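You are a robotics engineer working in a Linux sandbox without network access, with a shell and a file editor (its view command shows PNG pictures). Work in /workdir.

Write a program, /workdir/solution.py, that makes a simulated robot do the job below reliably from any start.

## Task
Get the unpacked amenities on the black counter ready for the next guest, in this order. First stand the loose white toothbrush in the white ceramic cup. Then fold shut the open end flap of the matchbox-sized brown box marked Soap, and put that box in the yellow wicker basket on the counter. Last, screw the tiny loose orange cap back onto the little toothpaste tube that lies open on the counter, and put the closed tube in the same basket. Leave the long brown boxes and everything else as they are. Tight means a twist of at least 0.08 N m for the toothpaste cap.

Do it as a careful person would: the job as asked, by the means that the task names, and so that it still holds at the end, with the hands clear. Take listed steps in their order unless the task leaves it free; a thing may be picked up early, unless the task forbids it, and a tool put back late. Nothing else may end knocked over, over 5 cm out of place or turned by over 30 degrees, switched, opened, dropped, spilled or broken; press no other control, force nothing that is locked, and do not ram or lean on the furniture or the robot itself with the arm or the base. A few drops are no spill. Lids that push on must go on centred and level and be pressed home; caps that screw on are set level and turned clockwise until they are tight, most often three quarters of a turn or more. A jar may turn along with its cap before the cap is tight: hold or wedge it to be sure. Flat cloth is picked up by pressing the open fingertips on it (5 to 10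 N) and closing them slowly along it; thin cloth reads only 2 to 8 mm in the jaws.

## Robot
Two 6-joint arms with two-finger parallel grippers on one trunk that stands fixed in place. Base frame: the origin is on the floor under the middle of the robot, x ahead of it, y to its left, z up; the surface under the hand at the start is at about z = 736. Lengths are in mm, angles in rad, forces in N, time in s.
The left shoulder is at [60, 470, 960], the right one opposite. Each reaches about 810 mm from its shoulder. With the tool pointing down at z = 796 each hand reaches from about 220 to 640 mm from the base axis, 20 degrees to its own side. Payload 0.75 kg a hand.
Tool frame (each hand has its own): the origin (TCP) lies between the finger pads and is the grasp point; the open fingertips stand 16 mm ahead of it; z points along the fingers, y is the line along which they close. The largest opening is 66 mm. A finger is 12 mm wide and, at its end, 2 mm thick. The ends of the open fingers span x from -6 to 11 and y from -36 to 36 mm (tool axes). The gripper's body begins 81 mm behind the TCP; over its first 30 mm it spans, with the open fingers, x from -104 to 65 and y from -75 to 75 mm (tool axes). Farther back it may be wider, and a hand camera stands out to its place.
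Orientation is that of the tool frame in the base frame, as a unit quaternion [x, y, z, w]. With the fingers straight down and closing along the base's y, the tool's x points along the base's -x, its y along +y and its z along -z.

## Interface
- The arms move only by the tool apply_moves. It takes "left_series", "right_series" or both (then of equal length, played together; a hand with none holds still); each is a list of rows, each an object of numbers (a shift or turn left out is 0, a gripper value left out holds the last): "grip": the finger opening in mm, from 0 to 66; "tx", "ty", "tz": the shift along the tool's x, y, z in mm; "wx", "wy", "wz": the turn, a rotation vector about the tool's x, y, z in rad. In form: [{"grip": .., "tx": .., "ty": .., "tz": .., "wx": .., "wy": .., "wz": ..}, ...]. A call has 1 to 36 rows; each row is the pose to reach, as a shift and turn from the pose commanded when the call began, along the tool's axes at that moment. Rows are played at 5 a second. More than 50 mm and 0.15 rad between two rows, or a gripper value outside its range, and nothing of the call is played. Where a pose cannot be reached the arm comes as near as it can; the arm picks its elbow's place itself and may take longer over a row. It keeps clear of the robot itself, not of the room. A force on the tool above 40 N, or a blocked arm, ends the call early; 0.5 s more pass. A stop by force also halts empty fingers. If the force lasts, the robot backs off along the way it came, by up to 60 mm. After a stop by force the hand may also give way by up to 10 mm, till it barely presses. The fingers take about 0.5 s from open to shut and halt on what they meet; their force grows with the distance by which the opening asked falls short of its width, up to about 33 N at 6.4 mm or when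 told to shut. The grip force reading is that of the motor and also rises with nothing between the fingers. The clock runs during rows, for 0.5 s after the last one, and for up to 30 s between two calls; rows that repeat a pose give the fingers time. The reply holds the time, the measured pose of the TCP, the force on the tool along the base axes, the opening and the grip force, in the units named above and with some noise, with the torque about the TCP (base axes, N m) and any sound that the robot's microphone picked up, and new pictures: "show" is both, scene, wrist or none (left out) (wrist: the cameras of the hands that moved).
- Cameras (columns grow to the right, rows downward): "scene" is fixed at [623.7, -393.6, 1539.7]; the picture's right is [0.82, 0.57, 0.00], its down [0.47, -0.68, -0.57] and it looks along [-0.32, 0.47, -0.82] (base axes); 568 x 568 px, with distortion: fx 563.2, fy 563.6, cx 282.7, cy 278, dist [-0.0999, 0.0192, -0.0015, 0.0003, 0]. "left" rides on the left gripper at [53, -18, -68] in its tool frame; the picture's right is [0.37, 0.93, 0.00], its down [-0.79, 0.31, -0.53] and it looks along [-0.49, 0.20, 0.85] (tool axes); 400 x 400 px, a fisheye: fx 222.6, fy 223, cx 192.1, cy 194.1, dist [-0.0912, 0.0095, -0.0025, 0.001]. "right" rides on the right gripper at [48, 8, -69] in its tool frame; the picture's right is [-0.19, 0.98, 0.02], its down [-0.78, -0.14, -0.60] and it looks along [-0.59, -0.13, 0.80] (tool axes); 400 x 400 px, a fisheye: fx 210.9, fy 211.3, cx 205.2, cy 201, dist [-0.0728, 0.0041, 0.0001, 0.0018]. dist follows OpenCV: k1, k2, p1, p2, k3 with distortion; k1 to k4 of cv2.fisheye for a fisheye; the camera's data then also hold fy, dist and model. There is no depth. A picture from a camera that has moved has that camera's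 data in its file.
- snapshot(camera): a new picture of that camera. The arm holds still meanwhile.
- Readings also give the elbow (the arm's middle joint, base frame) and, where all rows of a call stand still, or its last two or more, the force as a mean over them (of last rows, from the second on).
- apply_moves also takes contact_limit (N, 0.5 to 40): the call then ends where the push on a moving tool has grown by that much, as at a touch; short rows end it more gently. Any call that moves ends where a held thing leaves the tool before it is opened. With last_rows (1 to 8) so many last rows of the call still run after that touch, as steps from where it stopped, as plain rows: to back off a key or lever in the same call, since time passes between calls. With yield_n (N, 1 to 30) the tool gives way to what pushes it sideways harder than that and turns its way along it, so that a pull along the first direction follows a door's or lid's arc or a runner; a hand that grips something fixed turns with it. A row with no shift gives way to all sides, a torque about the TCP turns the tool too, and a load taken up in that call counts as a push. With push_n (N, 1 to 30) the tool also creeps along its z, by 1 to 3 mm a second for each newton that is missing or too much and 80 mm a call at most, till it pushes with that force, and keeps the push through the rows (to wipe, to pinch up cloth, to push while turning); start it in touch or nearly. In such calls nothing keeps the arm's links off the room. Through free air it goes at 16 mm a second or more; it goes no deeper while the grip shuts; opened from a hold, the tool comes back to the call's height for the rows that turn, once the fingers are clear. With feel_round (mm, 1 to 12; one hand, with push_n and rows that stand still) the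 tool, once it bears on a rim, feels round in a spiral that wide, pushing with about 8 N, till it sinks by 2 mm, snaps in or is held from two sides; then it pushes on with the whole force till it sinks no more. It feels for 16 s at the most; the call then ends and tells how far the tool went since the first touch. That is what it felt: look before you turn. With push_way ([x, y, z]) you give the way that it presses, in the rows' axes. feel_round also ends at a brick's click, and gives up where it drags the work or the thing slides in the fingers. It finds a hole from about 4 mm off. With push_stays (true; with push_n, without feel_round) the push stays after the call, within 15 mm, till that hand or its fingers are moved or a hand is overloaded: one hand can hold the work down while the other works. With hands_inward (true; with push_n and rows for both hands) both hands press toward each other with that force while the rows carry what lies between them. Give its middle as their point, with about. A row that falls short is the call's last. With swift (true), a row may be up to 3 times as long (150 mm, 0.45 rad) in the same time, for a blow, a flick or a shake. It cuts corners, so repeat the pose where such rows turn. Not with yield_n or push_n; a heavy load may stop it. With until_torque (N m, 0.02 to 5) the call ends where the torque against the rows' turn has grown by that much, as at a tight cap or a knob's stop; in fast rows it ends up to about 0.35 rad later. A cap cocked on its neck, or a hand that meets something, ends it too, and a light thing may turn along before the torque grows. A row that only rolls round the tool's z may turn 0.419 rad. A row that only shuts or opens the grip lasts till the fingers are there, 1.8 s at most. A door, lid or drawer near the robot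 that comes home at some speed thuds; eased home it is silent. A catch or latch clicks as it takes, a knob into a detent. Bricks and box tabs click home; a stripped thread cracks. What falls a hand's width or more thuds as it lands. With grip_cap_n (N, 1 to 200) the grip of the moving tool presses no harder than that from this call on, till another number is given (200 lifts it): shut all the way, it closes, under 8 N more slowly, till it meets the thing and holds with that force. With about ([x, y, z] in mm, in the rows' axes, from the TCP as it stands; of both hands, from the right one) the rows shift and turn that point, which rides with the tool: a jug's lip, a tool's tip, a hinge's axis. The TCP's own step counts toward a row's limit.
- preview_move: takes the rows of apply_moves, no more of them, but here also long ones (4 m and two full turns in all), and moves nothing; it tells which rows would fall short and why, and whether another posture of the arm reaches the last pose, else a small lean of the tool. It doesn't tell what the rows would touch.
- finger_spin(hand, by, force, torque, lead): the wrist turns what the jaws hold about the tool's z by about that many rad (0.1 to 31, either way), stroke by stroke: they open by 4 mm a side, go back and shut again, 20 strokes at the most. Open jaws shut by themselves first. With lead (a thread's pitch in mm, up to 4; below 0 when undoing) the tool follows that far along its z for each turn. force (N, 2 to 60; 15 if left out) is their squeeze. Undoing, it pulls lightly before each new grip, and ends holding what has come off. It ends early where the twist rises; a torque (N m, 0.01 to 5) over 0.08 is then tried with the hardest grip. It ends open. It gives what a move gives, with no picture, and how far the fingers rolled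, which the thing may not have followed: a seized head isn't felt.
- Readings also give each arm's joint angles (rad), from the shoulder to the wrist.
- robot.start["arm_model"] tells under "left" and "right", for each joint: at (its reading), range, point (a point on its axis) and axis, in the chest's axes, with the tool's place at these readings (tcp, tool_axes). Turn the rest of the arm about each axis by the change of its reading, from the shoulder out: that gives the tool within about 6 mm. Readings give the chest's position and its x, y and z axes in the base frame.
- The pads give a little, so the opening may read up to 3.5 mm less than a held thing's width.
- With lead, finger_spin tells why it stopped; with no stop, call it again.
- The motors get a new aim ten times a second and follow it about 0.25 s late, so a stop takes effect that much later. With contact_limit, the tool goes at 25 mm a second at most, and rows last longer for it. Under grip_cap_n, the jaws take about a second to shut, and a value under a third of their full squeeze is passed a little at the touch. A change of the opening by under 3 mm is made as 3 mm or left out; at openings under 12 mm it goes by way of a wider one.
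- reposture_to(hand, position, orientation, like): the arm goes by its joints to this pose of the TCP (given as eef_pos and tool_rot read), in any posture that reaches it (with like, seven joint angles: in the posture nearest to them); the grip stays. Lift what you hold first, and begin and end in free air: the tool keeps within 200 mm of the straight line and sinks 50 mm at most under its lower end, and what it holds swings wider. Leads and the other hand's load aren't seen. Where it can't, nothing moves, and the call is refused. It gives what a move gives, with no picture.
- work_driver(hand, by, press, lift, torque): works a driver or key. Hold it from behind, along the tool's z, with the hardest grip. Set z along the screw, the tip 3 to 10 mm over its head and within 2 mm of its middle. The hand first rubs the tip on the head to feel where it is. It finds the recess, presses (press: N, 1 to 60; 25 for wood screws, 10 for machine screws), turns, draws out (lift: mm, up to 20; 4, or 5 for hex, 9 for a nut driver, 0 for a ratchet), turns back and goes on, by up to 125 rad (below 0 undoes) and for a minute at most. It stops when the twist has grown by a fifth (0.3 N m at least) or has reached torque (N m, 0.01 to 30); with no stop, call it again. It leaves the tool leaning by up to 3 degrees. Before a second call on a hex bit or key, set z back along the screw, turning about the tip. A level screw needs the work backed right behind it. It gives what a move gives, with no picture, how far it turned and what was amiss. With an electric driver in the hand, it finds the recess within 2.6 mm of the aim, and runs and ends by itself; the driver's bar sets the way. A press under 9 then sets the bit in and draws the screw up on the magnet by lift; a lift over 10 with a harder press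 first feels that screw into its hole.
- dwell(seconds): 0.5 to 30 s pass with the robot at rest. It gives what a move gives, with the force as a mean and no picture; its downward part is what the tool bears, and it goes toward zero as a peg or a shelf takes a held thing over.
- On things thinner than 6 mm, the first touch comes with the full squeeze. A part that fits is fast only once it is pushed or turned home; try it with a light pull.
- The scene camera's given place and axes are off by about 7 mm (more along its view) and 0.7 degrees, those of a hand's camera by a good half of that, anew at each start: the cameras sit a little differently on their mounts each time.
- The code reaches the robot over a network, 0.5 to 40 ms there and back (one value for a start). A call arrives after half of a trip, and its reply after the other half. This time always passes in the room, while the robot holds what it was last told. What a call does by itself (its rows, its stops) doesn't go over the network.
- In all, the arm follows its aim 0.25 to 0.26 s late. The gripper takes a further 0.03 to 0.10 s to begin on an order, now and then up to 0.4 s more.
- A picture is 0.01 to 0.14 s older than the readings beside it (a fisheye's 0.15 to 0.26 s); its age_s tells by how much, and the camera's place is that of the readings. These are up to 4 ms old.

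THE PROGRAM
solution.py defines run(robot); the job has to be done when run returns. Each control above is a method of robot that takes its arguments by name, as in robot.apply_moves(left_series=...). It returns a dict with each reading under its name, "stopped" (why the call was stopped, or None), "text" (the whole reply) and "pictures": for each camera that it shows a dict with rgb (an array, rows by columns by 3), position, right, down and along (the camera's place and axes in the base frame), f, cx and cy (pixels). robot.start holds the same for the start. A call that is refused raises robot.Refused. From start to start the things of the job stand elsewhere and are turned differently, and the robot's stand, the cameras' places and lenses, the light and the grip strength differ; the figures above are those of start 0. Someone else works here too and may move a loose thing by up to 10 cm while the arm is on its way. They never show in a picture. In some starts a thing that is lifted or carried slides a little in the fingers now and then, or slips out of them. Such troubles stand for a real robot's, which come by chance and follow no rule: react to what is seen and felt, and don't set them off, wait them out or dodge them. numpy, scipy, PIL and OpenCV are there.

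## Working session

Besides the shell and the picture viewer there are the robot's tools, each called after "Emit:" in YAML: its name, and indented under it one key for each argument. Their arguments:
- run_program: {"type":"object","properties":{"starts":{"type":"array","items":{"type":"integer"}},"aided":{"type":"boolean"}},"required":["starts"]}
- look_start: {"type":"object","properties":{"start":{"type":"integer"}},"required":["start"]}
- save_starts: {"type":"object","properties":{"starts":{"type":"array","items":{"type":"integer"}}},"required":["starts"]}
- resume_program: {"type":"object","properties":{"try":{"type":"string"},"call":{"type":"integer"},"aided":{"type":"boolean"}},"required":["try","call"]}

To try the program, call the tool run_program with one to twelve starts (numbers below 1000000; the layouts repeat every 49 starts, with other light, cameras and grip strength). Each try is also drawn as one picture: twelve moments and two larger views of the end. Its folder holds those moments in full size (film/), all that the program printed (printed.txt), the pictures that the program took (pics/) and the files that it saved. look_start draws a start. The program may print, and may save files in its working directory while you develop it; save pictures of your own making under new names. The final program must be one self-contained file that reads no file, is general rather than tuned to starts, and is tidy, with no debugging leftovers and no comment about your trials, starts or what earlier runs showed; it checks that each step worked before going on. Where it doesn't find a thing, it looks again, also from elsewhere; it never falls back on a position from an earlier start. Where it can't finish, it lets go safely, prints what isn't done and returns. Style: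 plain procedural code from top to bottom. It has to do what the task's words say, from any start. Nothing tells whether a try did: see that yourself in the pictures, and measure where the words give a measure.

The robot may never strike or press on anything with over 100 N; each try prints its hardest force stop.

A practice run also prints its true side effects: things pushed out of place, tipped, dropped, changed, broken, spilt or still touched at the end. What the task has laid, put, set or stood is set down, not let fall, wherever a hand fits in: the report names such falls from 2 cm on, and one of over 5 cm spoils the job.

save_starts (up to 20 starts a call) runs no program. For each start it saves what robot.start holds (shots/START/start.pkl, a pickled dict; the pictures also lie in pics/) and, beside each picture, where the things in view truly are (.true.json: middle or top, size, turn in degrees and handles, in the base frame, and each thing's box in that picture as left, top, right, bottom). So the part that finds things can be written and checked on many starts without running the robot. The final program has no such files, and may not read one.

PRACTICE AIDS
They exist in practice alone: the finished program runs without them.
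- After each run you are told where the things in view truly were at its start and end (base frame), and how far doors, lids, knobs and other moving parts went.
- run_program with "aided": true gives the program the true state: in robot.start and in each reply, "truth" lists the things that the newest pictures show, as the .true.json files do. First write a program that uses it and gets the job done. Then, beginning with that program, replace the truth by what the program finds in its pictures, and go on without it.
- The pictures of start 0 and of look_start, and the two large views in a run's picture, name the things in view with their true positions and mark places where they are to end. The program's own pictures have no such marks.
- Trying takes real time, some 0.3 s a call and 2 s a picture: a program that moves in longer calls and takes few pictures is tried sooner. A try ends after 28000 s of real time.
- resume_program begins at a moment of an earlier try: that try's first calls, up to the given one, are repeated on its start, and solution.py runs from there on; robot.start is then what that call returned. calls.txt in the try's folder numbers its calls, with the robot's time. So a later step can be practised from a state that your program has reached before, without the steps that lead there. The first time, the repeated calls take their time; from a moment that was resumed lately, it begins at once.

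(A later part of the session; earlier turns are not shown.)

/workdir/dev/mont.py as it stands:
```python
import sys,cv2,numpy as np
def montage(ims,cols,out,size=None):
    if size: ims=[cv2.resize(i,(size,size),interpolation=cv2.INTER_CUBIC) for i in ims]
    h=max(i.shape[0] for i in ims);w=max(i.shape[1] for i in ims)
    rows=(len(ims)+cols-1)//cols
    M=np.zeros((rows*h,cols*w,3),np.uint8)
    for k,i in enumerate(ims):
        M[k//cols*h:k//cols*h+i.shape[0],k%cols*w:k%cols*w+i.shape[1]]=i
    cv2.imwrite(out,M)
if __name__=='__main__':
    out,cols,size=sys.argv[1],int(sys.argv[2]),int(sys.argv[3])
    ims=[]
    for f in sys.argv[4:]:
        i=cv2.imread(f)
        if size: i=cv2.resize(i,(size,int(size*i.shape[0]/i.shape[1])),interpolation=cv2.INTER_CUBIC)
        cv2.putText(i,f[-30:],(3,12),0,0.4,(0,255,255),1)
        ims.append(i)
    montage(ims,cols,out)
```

View /tmp/m.png

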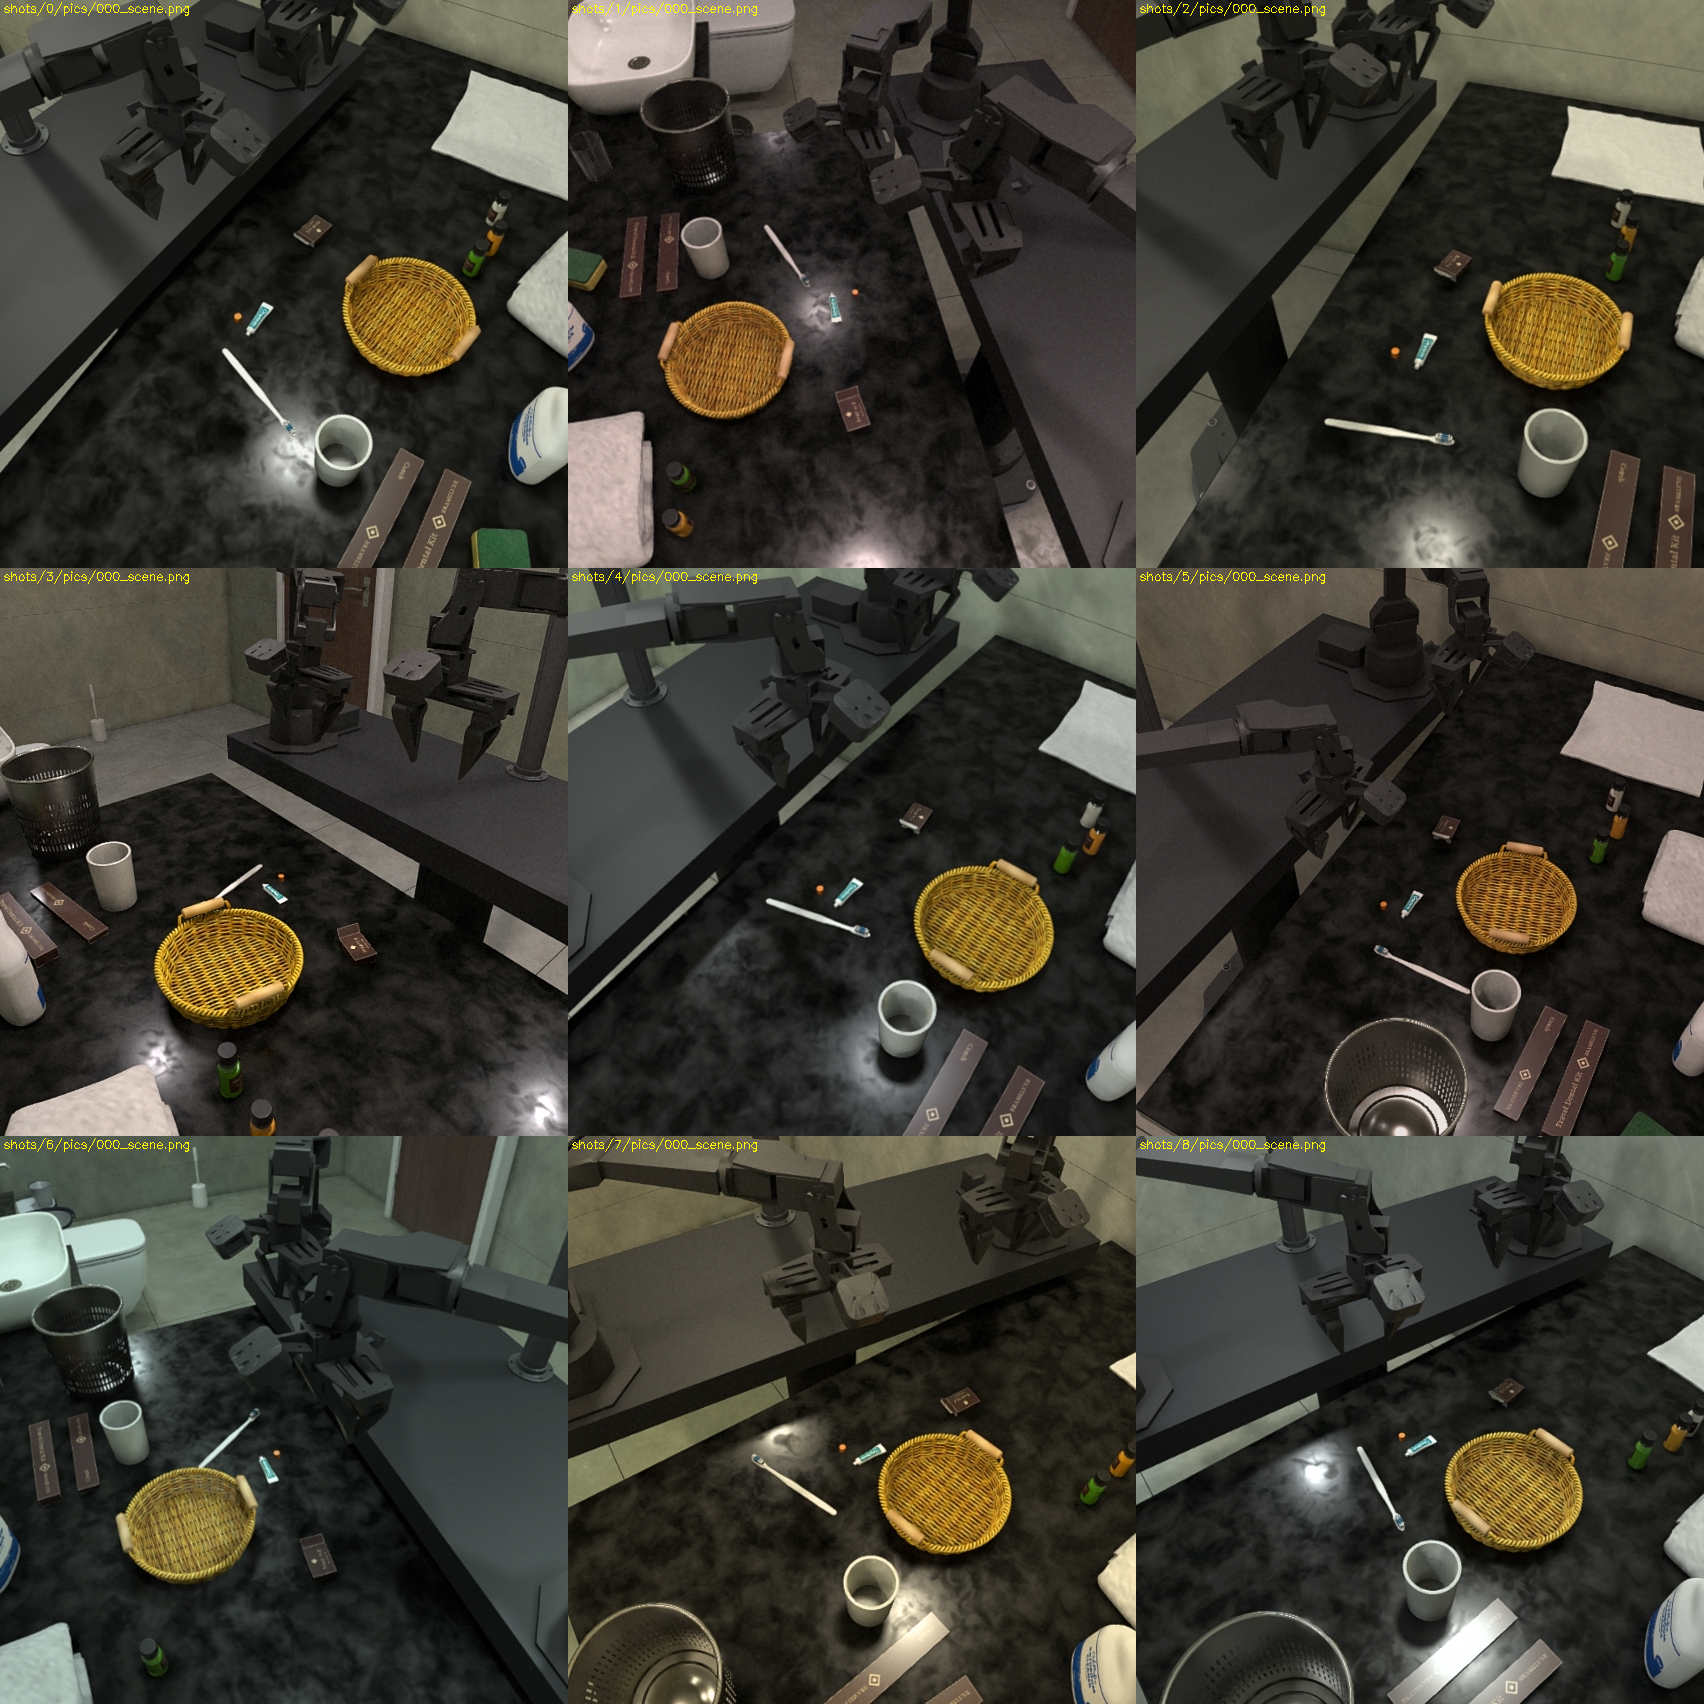

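```bash
cd /workdir && cat > dev/base0.py <<'E'
import numpy as np, cv2, pickle, time
from scipy.spatial.transform import Rotation as Rot
LOG=[]
S={}
def rec(tag,r):
    S['last']=r
    LOG.append((tag,r,{h:(S[h][0].copy(),S[h][1].copy()) for h in('left','right')}))
    return r
def dump():
    pickle.dump(LOG,open('log.pkl','wb'))
def pose(h,r=None):
    r=r or S['last']
    return np.array(r[h+'_eef_pos'],float),Rot.from_quat(r[h+'_tool_rot']).as_matrix()
def init(robot):
    S['robot']=robot;S['last']=robot.start
    for h in('left','right'): S[h]=pose(h)
    rec('start',robot.start)
def down(yaw):
    return Rot.from_euler('z',yaw,degrees=True).as_matrix()@np.diag([-1.,1,-1])
def row(h,p,R,grip=None):
    p0,R0=S[h]
    t=R0.T@(np.array(p)-p0);w=Rot.from_matrix(R0.T@R).as_rotvec()
    d=dict(zip(('tx','ty','tz','wx','wy','wz'),map(float,[*t,*w])))
    if grip is not None:d['grip']=float(grip)
    return d
def move(tag,step=35,hold=0,turn=.13,**kw):
    goals={h:kw.pop(h) for h in('left','right') if h in kw}
    n=1
    for h,g in goals.items():
        n=max(n,int(np.ceil(np.linalg.norm(g[0]-S[h][0])/step)),int(np.ceil(Rot.from_matrix(S[h][1].T@g[1]).magnitude()/turn)))
    a={}
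    for h,g in goals.items():
        p0,R0=S[h];w=Rot.from_matrix(R0.T@g[1]).as_rotvec()
        a[h+'_series']=[row(h,p0+(np.array(g[0])-p0)*s,R0@Rot.from_rotvec(w*s).as_matrix(),g[2] if len(g)>2 else None) for s in list(np.arange(1,n+1)/n)+[1]*hold]
    r=S['robot'].apply_moves(**a,**kw)
    for h,g in goals.items():
        S[h]=(np.array(g[0],float),g[1])
        p,R=pose(h,r)
        print(tag,h,'t',r['time_s'],'cmd',np.round(g[0],1),'err',np.round(p-g[0],1),'rot',np.round(Rot.from_matrix(R@g[1].T).as_rotvec(degrees=True),1),'F',r[h+'_wrist_force'],'T',r[h+'_wrist_torque'],'op',r[h+'_opening'],r[h+'_grasp_force'],r['stopped'])
    return rec(tag,r)
def truth(name,r=None):
    for t in (r or S['robot'].start)['truth']:
        if t['name']==name and 'centre' in t: return t
E
cat dev/base0.py - > solution.py <<'E'
def run(robot):
    init(robot)
    try:
        print(type(robot),dir(robot))
        print(robot.start['truth'])
        tube=np.array(truth('toothpaste tube')['centre']);cap=np.array(truth('toothpaste cap')['centre']);box=np.array(truth('soap box')['centre'])
        z0=truth('soap box')['foot_top_z'][0]
        r=move('a',right=(cap+[0,0,150],down(0)),left=(box+[0,0,150],down(0)),show='both')
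        print(r['text'])
        move('b',right=(cap+[0,0,80],down(0)),left=(box+[0,-20,80],down(0)),show='wrist')
        move('c',right=(cap+[0,0,45],down(0)),left=(box+[0,-20,55],down(0)),show='both')
        move('c2',right=(cap+[0,0,45],down(0),30),left=(box+[0,-20,55],down(0),30),show='wrist')
        move('c3',right=(cap+[0,0,45],down(0),0),left=(box+[0,-20,55],down(0),0),show='wrist')
        move('d',right=(cap+[0,0,150],down(0),66),left=(box+[0,150,250],down(0),66))
        move('e',right=(tube+[0,-20,100],down(90)),show='both')
        move('f',right=(tube+[0,-20,45],down(90)),show='wrist')
        move('g',right=(box+[0,-40,80],down(90)),show='wrist')
        move('h',right=(box+[0,-50,45],down(90)),show='both')
        move('i',right=(box+[0,-90,45],down(90),0))
        r=move('touch',right=(np.array([box[0],box[1]-90,z0]),down(90),0),step=3,contact_limit=4,show='both')
        print(r['text'])
        r=rec('zero',robot.apply_moves(right_series=[{}]*2));print(r['text'])
        r=rec('up',robot.apply_moves(right_series=[{'tz':-20}]*2));print(r['text'])
    finally:
        dump()
E
```

```text
(no output)
```

Emit:
run_program:
  starts: [0]
  aided: true

```text
start 0: the program ran to its end; ended at 19 s after 14 calls; force stops 1, the hardest at 40 N; side effects: none; picture: runs/002_start0/film.png
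truly, at the start (base frame, mm): toothbrush middle [408.0, -126.0, 743.0], turned -18.0 degrees; toothbrush cup top [565.0, -154.0, 742.0], turned -86.0 degrees; right end flap middle [313.0, 146.0, 757.0], turned to 121.2 degrees (shut 0.0, open 165.0); soap box middle [317.0, 180.0, 744.0], turned -97.0 degrees; counter basket middle [539.0, 101.0, 771.0], turned 82.0 degrees; toothpaste tube middle [339.0, -27.0, 743.0], turned 4.0 degrees; toothpaste cap middle [310.0, -42.0, 742.0], turned -67.0 degrees; shampoo bottle cap middle [585.0, 262.0, 804.0], turned -46.0 degrees; toothbrush cup middle [565.0, -154.0, 786.0], turned -86.0 degrees; body wash bottle cap middle [595.0, 323.0, 804.0], turned -58.0 degrees; small shampoo bottle middle [585.0, 262.0, 772.0], turned -46.0 degrees; lotion bottle cap middle [576.0, 392.0, 804.0], turned -55.0 degrees
truly, at the end (base frame, mm): toothbrush middle [408.0, -126.0, 743.0], turned -18.0 degrees; toothbrush cup top [565.0, -154.0, 742.0], turned -86.0 degrees; right end flap middle [313.0, 146.0, 757.0], turned to 121.2 degrees (shut 0.0, open 165.0); soap box middle [317.0, 180.0, 744.0], turned -97.0 degrees; counter basket middle [539.0, 101.0, 771.0], turned 82.0 degrees; toothpaste tube middle [339.0, -27.0, 743.0], turned 4.0 degrees; toothpaste cap middle [310.0, -42.0, 742.0], turned -67.0 degrees; toothbrush cup middle [565.0, -154.0, 786.0], turned -86.0 degrees; lotion bottle cap middle [576.0, 392.0, 804.0], turned -55.0 degrees; shampoo bottle cap middle [585.0, 262.0, 804.0], turned -46.0 degrees; body wash bottle cap middle [595.0, 323.0, 804.0], turned -58.0 degrees; small shampoo bottle middle [585.0, 262.0, 772.0], turned -46.0 degrees; small lotion bottle middle [576.0, 392.0, 772.0], turned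 -55.0 degrees; left end flap middle [647.0, -86.0, 742.0], turned to -0.0 degrees (shut 0.0, open 165.0); small body wash bottle middle [595.0, 323.0, 772.0], turned -58.0 degrees; comb box middle [651.0, -182.0, 742.0], turned 92.0 degrees
truly, parts that move: right end flap turns from 0 (shut) to 165 (open) degrees: 121.2 at the start, 121.2 to 121.2 on the way, 121.2 at the end; left end flap turns from 0 (shut) to 165 (open) degrees: -0 at the start, -0 to -0 on the way, -0 at the end
 0.1
left_joint angles: [0.497, -0.169, 0.0, 2.016, 0.009, 1.321, 0.494]
left_elbow: [67.0, 465.9, 1266.0]
right_eef_pos: [323.6, 58.6, 753.5]
right_tool_rot: [0.707, -0.707, 0.004, 0.007]
right_wrist_force: [5.8, 12.7, 0.8]
right_wrist_torque: [0.13, 0.05, 0.01]
right_opening: 0.0
right_grasp_force: 22.3
right_joint angles: [1.11, 1.189, 0.0, 0.595, -0.003, 1.375, -0.463]
right_elbow: [194.0, -201.0, 1017.0]
right joints allow a turn about the tool's z of: [3.491, -2.443]
chest position: [0.0, -0.0, 960.0]
chest axes: [[1.0, 0.0, 0.0001], [0.0, 1.0, 0.0], [-0.0001, 0.0, 1.0]]
stops so far: 1, the hardest at 40 N
stopped in row 6 (right hand): the force on the tool changed by as much as was asked; the commanded pose now lies on the row's line, as far along as the tool got
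time_s: 17.8
left_eef_pos: [315.4, 329.7, 984.2]
left_tool_rot: [0.0, 1.0, 0.003, -0.013]
left_wrist_force: [-1.4, 0.6, -1.7]
left_mean force: [-1.26, 1.29, -0.99]
left_wrist_torque: [-0.2, -0.15, 0.03]
left_opening: 66.0
left_grasp_force: 0.1
left_joint angles: [0.497, -0.169, 0.0, 2.016, 0.009, 1.321, 0.494]
left_elbow: [67.0, 465.9, 1266.0]
right_eef_pos: [323.6, 58.6, 753.5]
right_tool_rot: [0.707, -0.707, 0.004, 0.007]
right_wrist_force: [6.6, 12.2, -0.1]
right_mean force: [6.16, 11.83, 0.46]
right_wrist_torque: [0.11, 0.05, -0.01]
right_opening: 0.0
right_grasp_force: 23.1
right_joint angles: [1.11, 1.189, 0.0, 0.595, -0.003, 1.375, -0.463]
right_elbow: [194.0, -201.0, 1017.0]
right joints allow a turn about the tool's z of: [3.491, -2.443]
chest position: [0.0, -0.0, 960.0]
chest axes: [[1.0, 0.0, 0.0001], [0.0, 1.0, 0.0], [-0.0001, 0.0, 1.0]]
stops so far: 1, the hardest at 40 N
time_s: 18.7
left_eef_pos: [315.4, 329.7, 984.2]
left_tool_rot: [0.0, 1.0, 0.003, -0.013]
left_wrist_force: [-1.6, 0.4, -1.5]
left_wrist_torque: [-0.2, -0.16, -0.03]
left_opening: 66.0
left_grasp_force: 0.2
left_joint angles: [0.497, -0.169, 0.0, 2.016, 0.009, 1.321, 0.494]
left_elbow: [67.0, 465.9, 1266.0]
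right_eef_pos: [321.6, 54.3, 757.8]
right_tool_rot: [0.707, -0.706, 0.008, 0.017]
right_wrist_force: [16.7, 32.3, -8.2]
right_wrist_torque: [0.28, -0.28, 0.0]
right_opening: 0.0
right_grasp_force: 22.7
right_joint angles: [1.11, 1.18, 0.0, 0.597, -0.003, 1.401, -0.463]
right_elbow: [194.1, -200.9, 1019.1]
right joints allow a turn about the tool's z of: [3.491, -2.443]
chest position: [0.1, -0.0, 960.0]
chest axes: [[1.0, 0.0, 0.0], [0.0, 1.0, 0.0], [0.0, 0.0, 1.0]]
stops so far: 1, the hardest at 40 N
```

```bash
cd /workdir && ls -R runs/002_start0 | head -80; grep -a ' cmd ' runs/002_start0/printed.txt; head -c 900 runs/002_start0/printed.txt; echo; cat runs/002_start0/calls.txt | cut -c1-200
```

```text
runs/002_start0:
calls.txt
film
film.png
log.pkl
pics
printed.txt
solution.py

runs/002_start0/film:
00_0s.png
01_2s.png
02_2s.png
03_4s.png
04_4s.png
05_11s.png
06_11s.png
07_14s.png
08_14s.png
09_17s.png
10_17s.png
11_19s.png

runs/002_start0/pics:
000_left.json
000_left.png
000_right.json
000_right.png
000_scene.json
000_scene.png
001_left.json
001_left.png
001_right.json
001_right.png
001_scene.json
001_scene.png
002_left.json
002_left.png
002_right.json
002_right.png
003_left.json
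003_left.png
003_right.json
003_right.png
003_scene.json
003_scene.png
004_left.json
004_left.png
004_right.json
004_right.png
005_left.json
005_left.png
005_right.json
005_right.png
007_right.json
007_right.png
007_scene.json
007_scene.png
008_right.json
008_right.png
009_right.json
009_right.png
010_right.json
010_right.png
010_scene.json
010_scene.png
012_right.json
012_right.png
012_scene.json
012_scene.png
a left t 1.8 cmd [317. 180. 894.] err [ 1.  -3.9  8.9] rot [-0.7 -0.5  0. ] F [1.2, -3.6, 7.0] T [0.34, 0.19, 0.02] op 66.0 0.0 None
a right t 1.8 cmd [310. -42. 892.] err [-1.3  2.3  6.4] rot [ 0.3 -0.2  0.1] F [-1.6, -1.6, 4.2] T [-0.24, 0.23, -0.03] op 66.0 0.1 None
b left t 2.9 cmd [317. 160. 824.] err [ 3.1 -1.6  8.1] rot [-0.7 -0.6 -0.1] F [3.0, -3.2, 6.4] T [0.35, 0.22, -0.1] op 66.0 0.1 None
b right t 2.9 cmd [310. -42. 822.] err [1.3 5.8 8.4] rot [ 0.5 -0.3  0.1] F [1.3, 3.9, 5.8] T [-0.23, 0.21, -0.08] op 66.0 0.1 None
c left t 3.7 cmd [317. 160. 799.] err [ 4.1 -3.4  7.7] rot [-0.7 -0.6  0. ] F [3.3, -2.7, 5.9] T [0.35, 0.2, -0.09] op 66.0 0.0 None
c right t 3.7 cmd [310. -42. 787.] err [1.  5.6 7.8] rot [ 0.5 -0.3  0.1] F [1.2, 4.7, 5.5] T [-0.23, 0.24, -0.05] op 66.0 0.0 None
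c2 left t 4.7 cmd [317. 160. 799.] err [ 4.2 -3.4  5.9] rot [-0.6 -0.5 -0.1] F [0.8, -0.2, 4.0] T [-0.07, -0.06, -0.08] op 30.0 0.1 None
c2 right t 4.7 cmd [310. -42. 787.] err [1.5 5.4 6.5] rot [ 0.8 -0.5  0.2] F [2.3, 5.7, 5.4] T [-0.34, 0.13, 0.0] op 30.0 0.1 None
c3 left t 5.6 cmd [317. 160. 799.] err [ 4.4 -3.6  5.7] rot [-0.7 -0.6  0. ] F [3.3, -3.7, 5.9] T [0.37, 0.26, -0.07] op 0.0 25.6 None
c3 right t 5.6 cmd [310. -42. 787.] err [1.8 4.9 5.8] rot [ 0.6 -0.5  0.3] F [3.4, 5.0, 4.4] T [-0.26, 0.25, -0.04] op 0.0 25.7 None
d left t 7.8 cmd [317. 330. 994.] err [ -1.3  -1.4 -10.8] rot [ 0.3  1.5 -0.1] F [0.1, -1.5, -10.4] T [-0.19, -0.34, 0.02] op 66.0 0.0 None
d right t 7.8 cmd [310. -42. 892.] err [ -2.1  -3.3 -17. ] rot [-1.7  0.8  0. ] F [-0.8, -1.3, -9.0] T [0.21, -0.21, 0.0] op 65.7 0.0 None
e right t 10.9 cmd [339. -47. 843.] err [-1.4  0.2  3.6] rot [ 0.1 -0.1 -0.2] F [-12.2, -16.8, 1.0] T [0.15, -0.07, -0.03] op 65.7 0.0 None
f right t 11.9 cmd [339. -47. 788.] err [2.2 2.8 7.6] rot [ 0.6 -0.5  0. ] F [3.4, 4.7, 4.9] T [-0.28, 0.11, -0.01] op 65.7 0.1 None
g right t 13.3 cmd [317. 140. 824.] err [ 13.8 -64.4  16.4] rot [ 2.3 -1.2  0. ] F [-14.8, -32.3, 11.2] T [0.14, -0.01, 0.07] op 65.7 0.0 None
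h right t 14.2 cmd [317. 130. 789.] err [  4.5 -72.1 -31. ] rot [-1.5  0.7  0. ] F [16.0, 33.5, -7.7] T [-0.22, 0.14, -0.03] op 65.7 0.0 None
i right t 15.0 cmd [317.  90. 789.] err [  5.5 -33.2 -26.2] rot [-1.2  0.6  0. ] F [-15.3, -31.4, 3.3] T [0.26, -0.19, 0.01] op 57.4 0.0 stopped in row 1 (right hand): the force on the tool passed its limit at 40 N (the readings are from after the stop); the commanded pose is now the measured one
touch right t 16.8 cmd [317.  90. 736.] err [  6.6 -31.4  17.5] rot [-0.9  0.2  0. ] F [5.8, 12.7, 0.8] T [0.13, 0.05, 0.01] op 0.0 22.3 stopped in row 6 (right hand): the force on the tool changed by as much as was asked; the commanded pose now lies on the row's line, as far along as the tool got
<class '__main__.Robot'> ['Refused', '__class__', '__copy__', '__deepcopy__', '__delattr__', '__dict__', '__dir__', '__doc__', '__eq__', '__firstlineno__', '__format__', '__ge__', '__getattr__', '__getattribute__', '__getstate__', '__gt__', '__hash__', '__init__', '__init_subclass__', '__le__', '__lt__', '__module__', '__ne__', '__new__', '__reduce__', '__reduce_ex__', '__repr__', '__setattr__', '__sizeof__', '__static_attributes__', '__str__', '__subclasshook__', '__weakref__', '_answer', '_n', 'start']
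[{'name': 'toothbrush', 'centre': [408.0, -126.0, 743.0], 'size': [177.0, 10.0, 12.0], 'yaw': -18.0, 'tilt': 0, 'foot_top_z': [736.0, 749.0]}, {'name': 'toothbrush cup', 'top': [565.0, -154.0, 742.0], 'size': [40.0, 40.0], 'yaw': -86.0}, {'name': 'right end flap', 'centre': [313.0, 146.0, 757.0], 'handles': [[313.0, 144.0, 759.0]], 'moves': 'turns', 'axis': [-0.99, 0.12, 0.0], 'pivot': [
1 1.8 s apply_moves
2 2.9 s apply_moves
3 3.7 s apply_moves
4 4.7 s apply_moves
5 5.6 s apply_moves
6 7.8 s apply_moves
7 10.9 s apply_moves
8 11.9 s apply_moves
9 13.3 s apply_moves
10 14.2 s apply_moves
11 15.0 s apply_moves
12 16.8 s apply_moves
13 17.8 s apply_moves
14 18.7 s apply_moves
```

View /workdir/runs/002_start0/film.png

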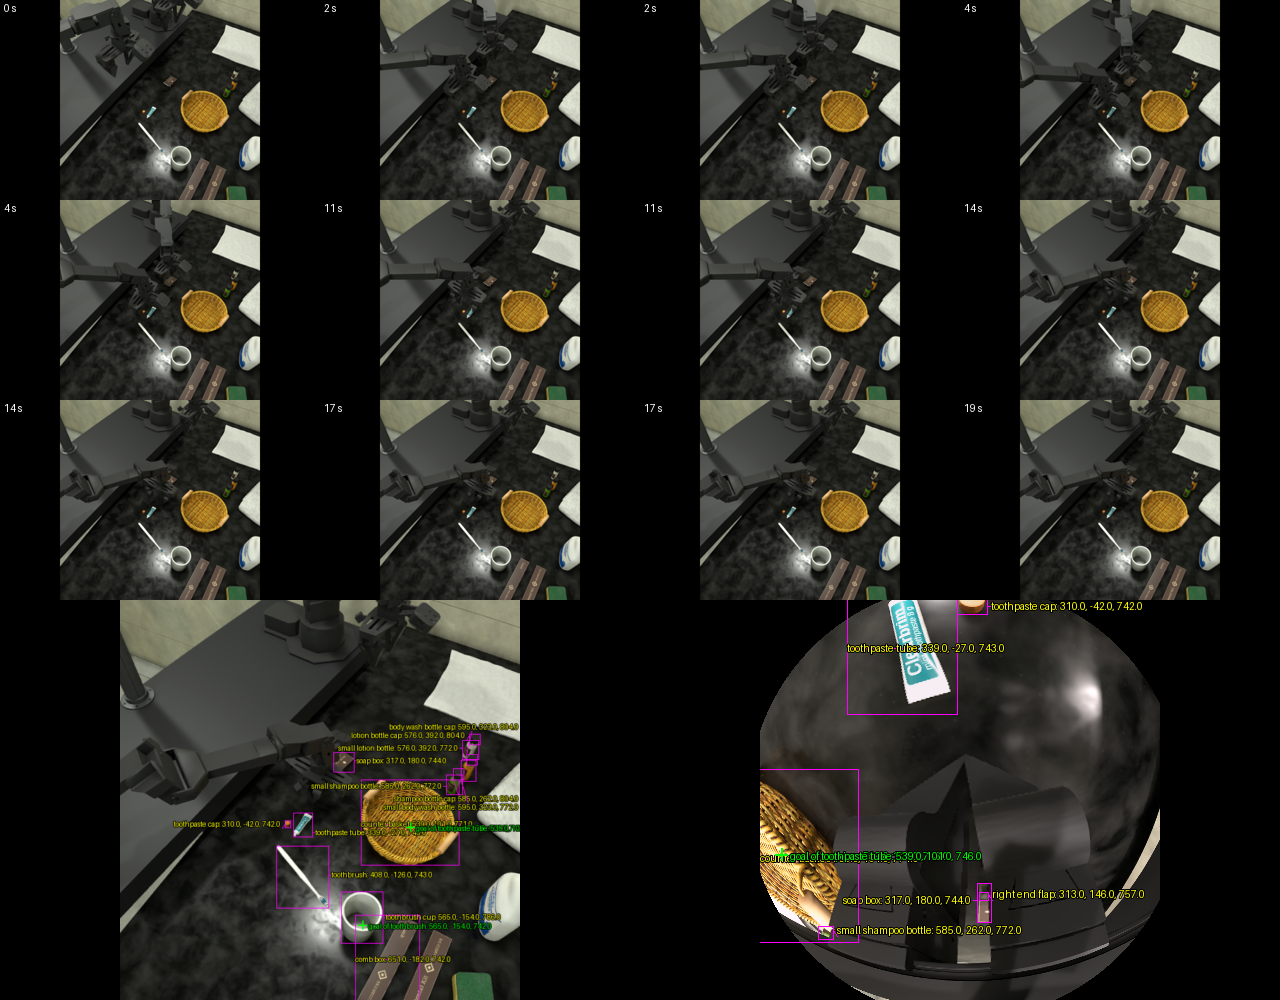

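```bash
cd /workdir && R=runs/002_start0/pics; python3 dev/mont.py /tmp/m.png 3 640 $R/002_left.png $R/003_left.png $R/005_left.png $R/003_right.png $R/004_right.png $R/005_right.png  $R/007_right.png $R/008_right.png $R/010_right.png
```

```text
(no output)
```

View /tmp/m.png

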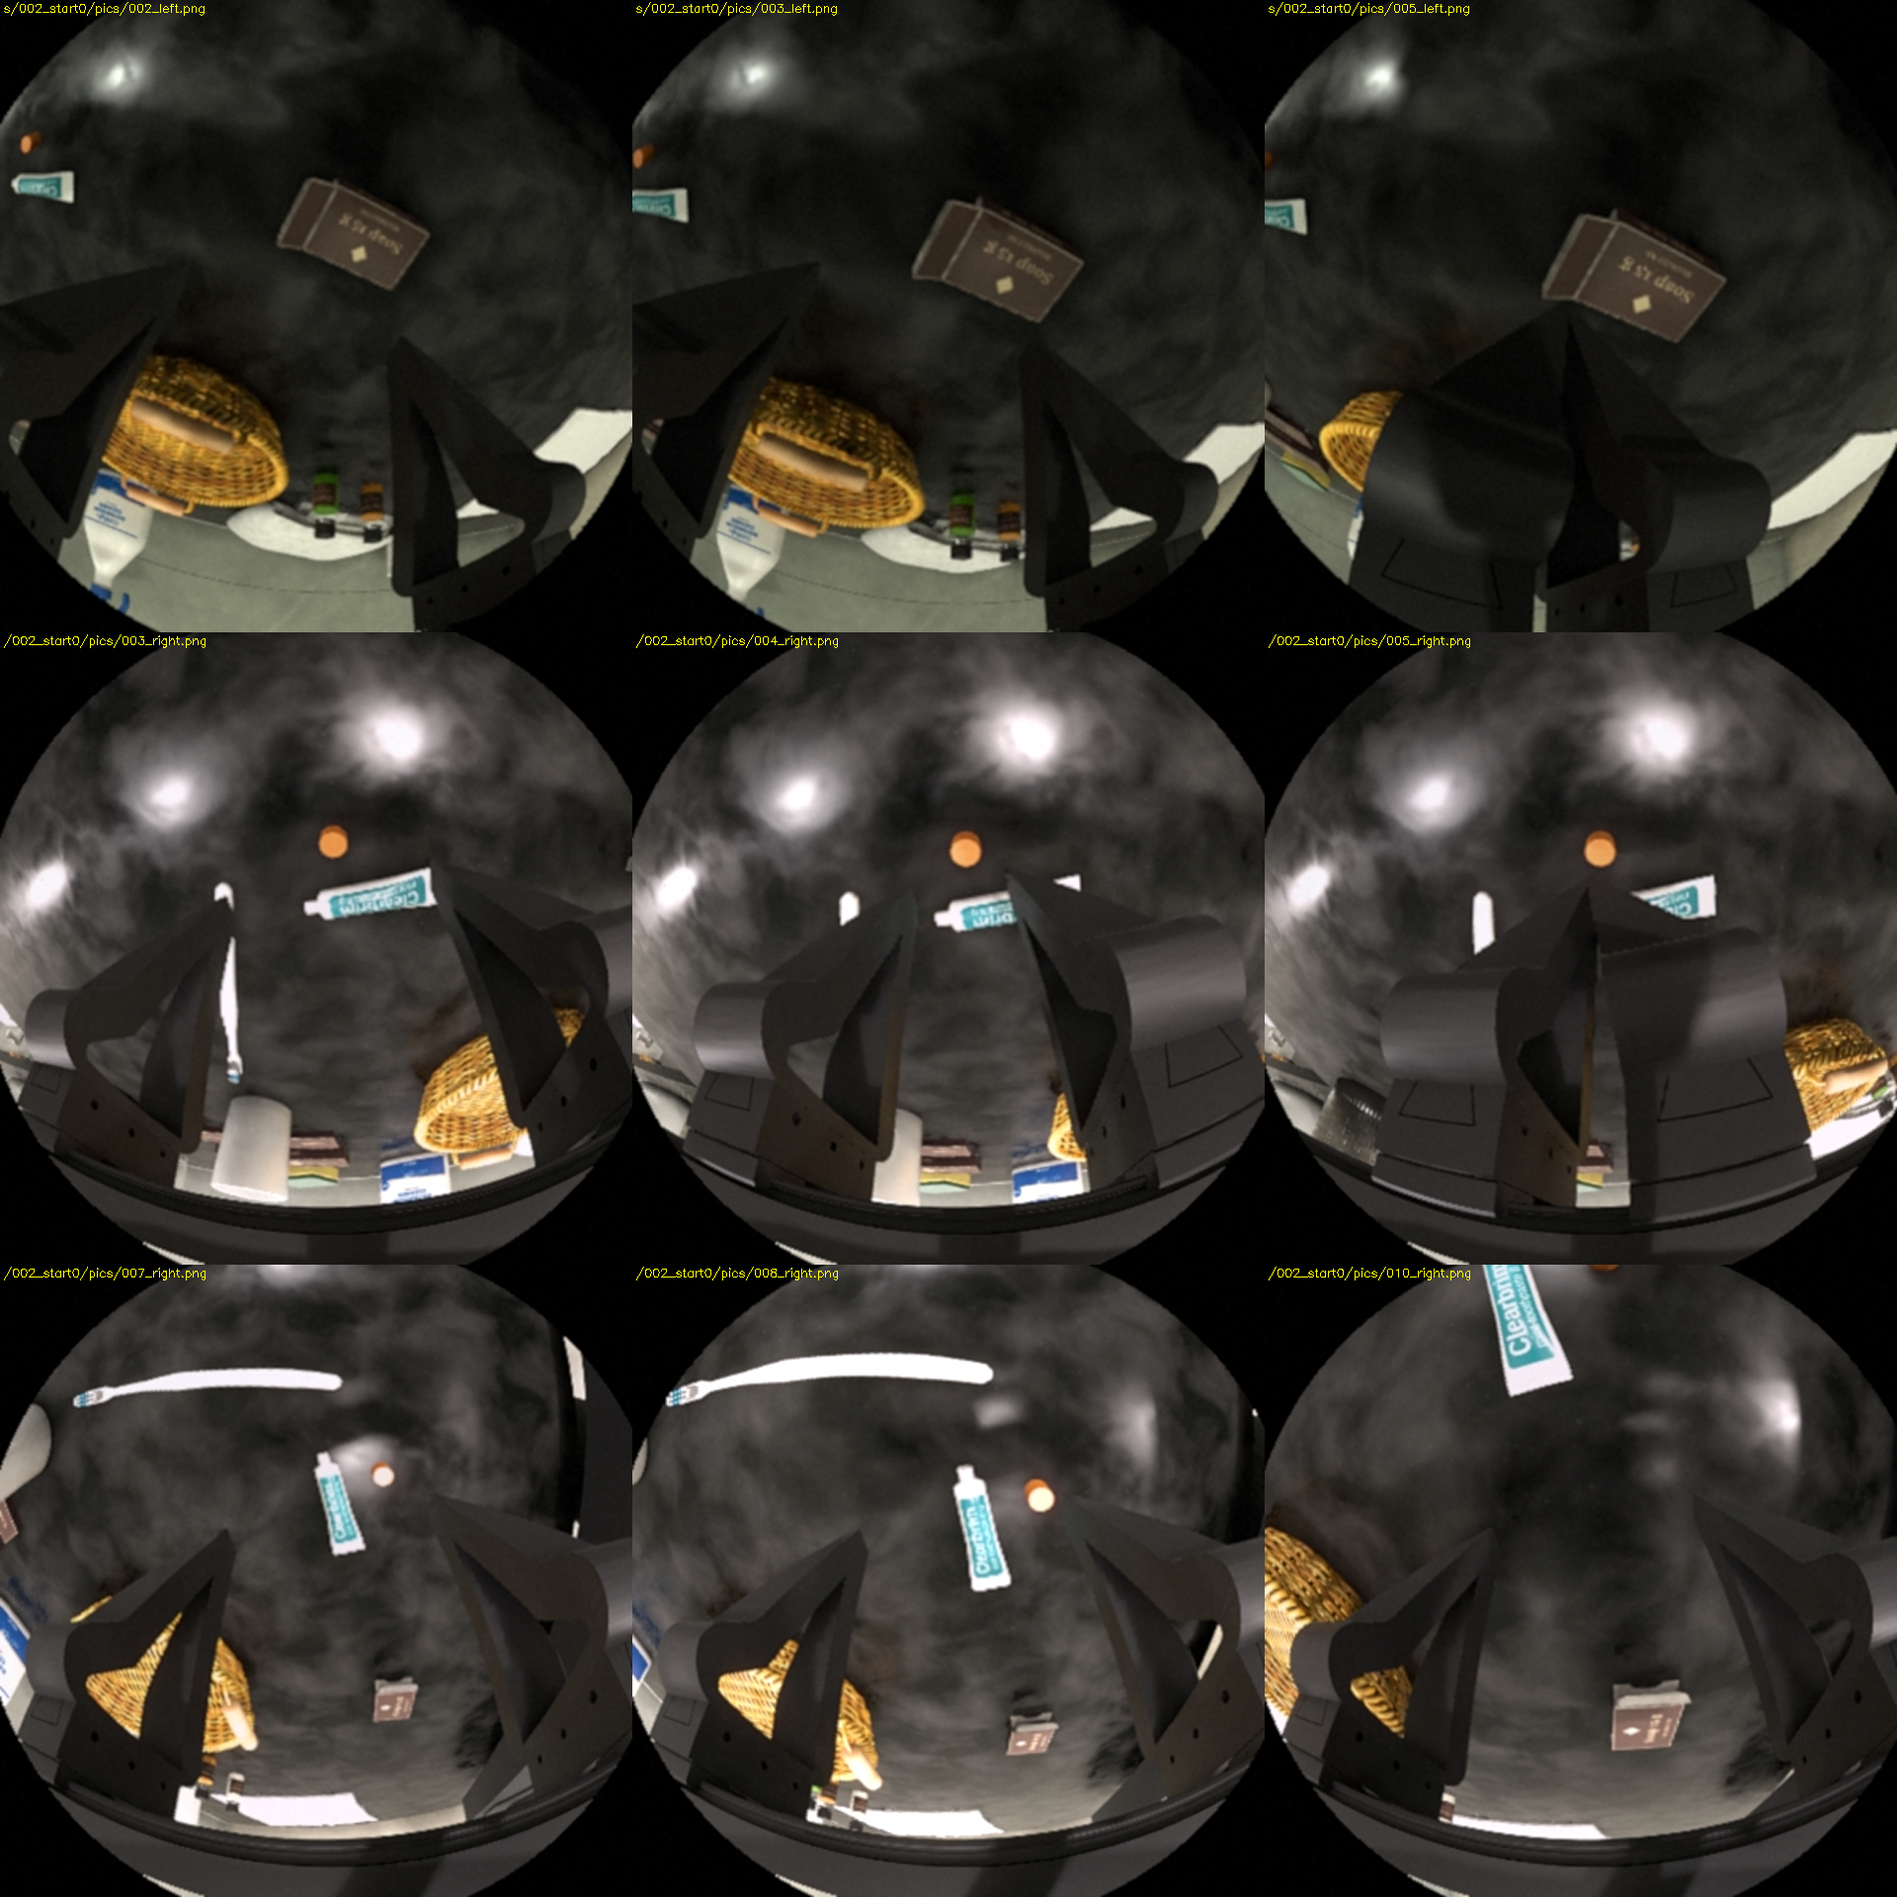

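```bash
cd /workdir && cat dev/base0.py - > solution.py <<'E'
def run(robot):
    init(robot)
    try:
        pr=np.array([330.,-130,860]);pl=np.array([400.,120,860])
        move('a',right=(pr,down(0)),left=(pl,down(0)))
        for s in [.5]*6+[3,3]:
            r=rec('dwell',robot.dwell(seconds=s))
        for k in range(4): move('still',right=(pr,down(0)),left=(pl,down(0)))
        for ax in (2,0,1):
            e=np.eye(3)[ax]
            for d in list(range(2,22,2))+list(range(18,-22,-2))+list(range(-18,2,2)):
                move('s%d'%ax,right=(pr+e*d,down(0)),left=(pl+e*d,down(0)))
        move('up',right=(pr+[0,0,100],down(0)),left=(pl+[0,0,100],down(0)))
        for s in [.5]*6+[3,3]:
            r=rec('dwell',robot.dwell(seconds=s))
        move('far',right=(np.array([330.,0,800]),down(0)),left=(pl+[0,200,100],down(0)))
        for s in [.5]*6+[3,3]:
            r=rec('dwell',robot.dwell(seconds=s))
        print(robot.preview_move(right_series=[{'tx':-200}]))
    finally:
        dump()
E
cat > dev/kin.py <<'E'
import numpy as np
from scipy.spatial.transform import Rotation as Rot
J=[0,1,3,4,5,6]
class Arm:
    def __init__(s,start,h):
        m=start['arm_model'][h];s.c=np.array([0,0,start['chest position'][2]])
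        s.at=np.array(m['at'])[J];s.pt=np.array(m['point'])[J]+s.c;s.ax=np.array(m['axis'])[J];s.ax/=np.linalg.norm(s.ax,axis=1)[:,None]
        s.tcp=np.array(m['tcp'])+s.c;s.R=Rot.from_matrix(np.array(m['tool_axes']).T).as_matrix()
    def fk(s,q,jac=False):
        R=np.eye(3);t=np.zeros(3);A=[];P=[]
        Rs=Rot.from_rotvec(s.ax*(q-s.at)[:,None]).as_matrix()
        for i in range(6):
            A.append(R@s.ax[i]);P.append(R@s.pt[i]+t)
            t=t+R@(s.pt[i]-Rs[i]@s.pt[i]);R=R@Rs[i]
        p=R@s.tcp+t
        if jac:
            A=np.array(A);P=np.array(P)
            return p,R@s.R,np.vstack([np.cross(A,p-P).T,A.T])
        return p,R@s.R
    def ik(s,p,R,q):
        q=np.array(q,float)
        for i in range(30):
            a,B,Jm=s.fk(q,True)
            e=np.r_[p-a,Rot.from_matrix(R@B.T).as_rotvec()]
            d=np.linalg.solve(Jm,e);q+=d*min(1,.3/(abs(d).max()+1e-9))
            if abs(d).max()<1e-7:break
        return q
def joints(r,h): return np.array(r[h+'_joint angles'])[J]
E
```

```text
(no output)
```

Emit:
run_program:
  starts: [0]
  aided: true

```text
start 0: the program ran to its end; ended at 138 s after 152 calls; force stops 0; side effects: none; picture: runs/003_start0/film.png
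truly, at the start (base frame, mm): toothbrush middle [408.0, -126.0, 743.0], turned -18.0 degrees; toothbrush cup top [565.0, -154.0, 742.0], turned -86.0 degrees; right end flap middle [313.0, 146.0, 757.0], turned to 121.2 degrees (shut 0.0, open 165.0); soap box middle [317.0, 180.0, 744.0], turned -97.0 degrees; counter basket middle [539.0, 101.0, 771.0], turned 82.0 degrees; toothpaste tube middle [339.0, -27.0, 743.0], turned 4.0 degrees; toothpaste cap middle [310.0, -42.0, 742.0], turned -67.0 degrees; shampoo bottle cap middle [585.0, 262.0, 804.0], turned -46.0 degrees; toothbrush cup middle [565.0, -154.0, 786.0], turned -86.0 degrees; body wash bottle cap middle [595.0, 323.0, 804.0], turned -58.0 degrees; small shampoo bottle middle [585.0, 262.0, 772.0], turned -46.0 degrees; lotion bottle cap middle [576.0, 392.0, 804.0], turned -55.0 degrees
truly, at the end (base frame, mm): toothbrush middle [408.0, -126.0, 743.0], turned -18.0 degrees; toothbrush cup top [565.0, -154.0, 742.0], turned -86.0 degrees; right end flap middle [313.0, 146.0, 757.0], turned to 121.2 degrees (shut 0.0, open 165.0); soap box middle [317.0, 180.0, 744.0], turned -97.0 degrees; counter basket middle [539.0, 101.0, 771.0], turned 82.0 degrees; toothpaste tube middle [339.0, -27.0, 743.0], turned 4.0 degrees; toothpaste cap middle [310.0, -42.0, 742.0], turned -67.0 degrees; shampoo bottle cap middle [585.0, 262.0, 804.0], turned -46.0 degrees; lotion bottle cap middle [576.0, 392.0, 804.0], turned -55.0 degrees; body wash bottle cap middle [595.0, 323.0, 804.0], turned -58.0 degrees; small shampoo bottle middle [585.0, 262.0, 772.0], turned -46.0 degrees; small lotion bottle middle [576.0, 392.0, 772.0], turned -55.0 degrees; small body wash bottle middle [595.0, 323.0, 772.0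], turned -58.0 degrees; toothbrush cup middle [565.0, -154.0, 786.0], turned -86.0 degrees; comb box middle [651.0, -182.0, 742.0], turned 92.0 degrees; right end flap middle [714.0, -80.0, 745.0], turned to -0.0 degrees (shut 0.0, open 165.0)
truly, parts that move: right end flap turns from 0 (shut) to 165 (open) degrees: 121.2 at the start, 121.2 to 121.2 on the way, 121.2 at the end; spray bottle trigger turns from 0 (shut) to 20 (open) degrees: -0 at the start, -0 to -0 on the way, -0 at the end; right end flap turns from 0 (shut) to 165 (open) degrees: 121.2 at the start, 121.2 to 121.2 on the way, 121.2 at the end; right end flap turns from 0 (shut) to 165 (open) degrees: -0 at the start, -0 to -0 on the way, -0 at the end
 short by 92.0 mm and 0.0 rad; no clear posture reaches the last pose from here)', 'truth': [{'name': 'toothbrush', 'centre': [408.0, -126.0, 743.0], 'size': [177.0, 10.0, 12.0], 'yaw': -18.0, 'tilt': 0, 'foot_top_z': [736.0, 749.0]}, {'name': 'toothbrush cup', 'top': [565.0, -154.0, 742.0], 'size': [40.0, 40.0], 'yaw': -86.0}, {'name': 'right end flap', 'centre': [313.0, 146.0, 757.0], 'handles': [[313.0, 144.0, 759.0]], 'moves': 'turns', 'axis': [-0.99, 0.12, 0.0], 'pivot': [314.0, 154.0, 752.0], 'now': 121.2, 'shut_open': [0.0, 165.0]}, {'name': 'soap box', 'centre': [317.0, 180.0, 744.0], 'size': [51.0, 37.0, 16.0], 'yaw': -97.0, 'tilt': 0, 'foot_top_z': [736.0, 752.0]}, {'name': 'counter basket', 'centre': [539.0, 101.0, 771.0], 'size': [206.0, 212.0, 70.0], 'yaw': 82.0, 'tilt': 0, 'foot_top_z': [736.0, 806.0]}, {'name': 'toothpaste tube', 'centre': [339.0, -27.0, 743.0], 'size': [19.0, 13.0, 65.0], 'yaw': 4.0, 'tilt': 90, 'foot_top_z': [736.0, 750.0]}, {'name': 'toothpaste cap', 'centre': [310.0, -42.0, 742.0], 'size': [11.0, 11.0, 11.0],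 'yaw': -67.0, 'tilt': 0, 'foot_top_z': [736.0, 748.0]}, {'name': 'shampoo bottle cap', 'centre': [585.0, 262.0, 804.0], 'size': [22.0, 22.0, 15.0], 'yaw': -46.0, 'tilt': 0, 'foot_top_z': [797.0, 812.0]}, {'name': 'lotion bottle cap', 'centre': [576.0, 392.0, 804.0], 'size': [22.0, 22.0, 15.0], 'yaw': -55.0, 'tilt': 0, 'foot_top_z': [797.0, 812.0]}, {'name': 'body wash bottle cap', 'centre': [595.0, 323.0, 804.0], 'size': [22.0, 22.0, 15.0], 'yaw': -58.0, 'tilt': 0, 'foot_top_z': [797.0, 812.0]}, {'name': 'small shampoo bottle', 'centre': [585.0, 262.0, 772.0], 'size': [27.0, 27.0, 72.0], 'yaw': -46.0, 'tilt': 0, 'foot_top_z': [736.0, 808.0]}, {'name': 'small lotion bottle', 'centre': [576.0, 392.0, 772.0], 'size': [27.0, 27.0, 72.0], 'yaw': -55.0, 'tilt': 0, 'foot_top_z': [736.0, 808.0]}, {'name': 'small body wash bottle', 'centre': [595.0, 323.0, 772.0], 'size': [27.0, 27.0, 72.0], 'yaw': -58.0, 'tilt': 0, 'foot_top_z': [736.0, 808.0]}, {'name': 'toothbrush cup', 'centre': [565.0, -154.0, 786.0], 'size': [72.0, 70.0, 100.0], 'yaw': -86.0, 'tilt': 0, 'foot_top_z': [736.0, 836.0]}, {'name': 'comb box', 'centre': [651.0, -182.0, 742.0], 'size': [192.0, 37.0, 11.0], 'yaw': 92.0, 'tilt': 0, 'foot_top_z': [736.0, 747.0]}, {'name': 'folded hand towel', 'centre': [759.0, 312.0, 762.0], 'corners': [[862.0, 414.0, 778.0], [698.0, 444.0, 778.0], [656.0, 210.0, 778.0], [820.0, 180.0, 778.0]], 'top_z': 790.0}], 'pictures': {}}
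```

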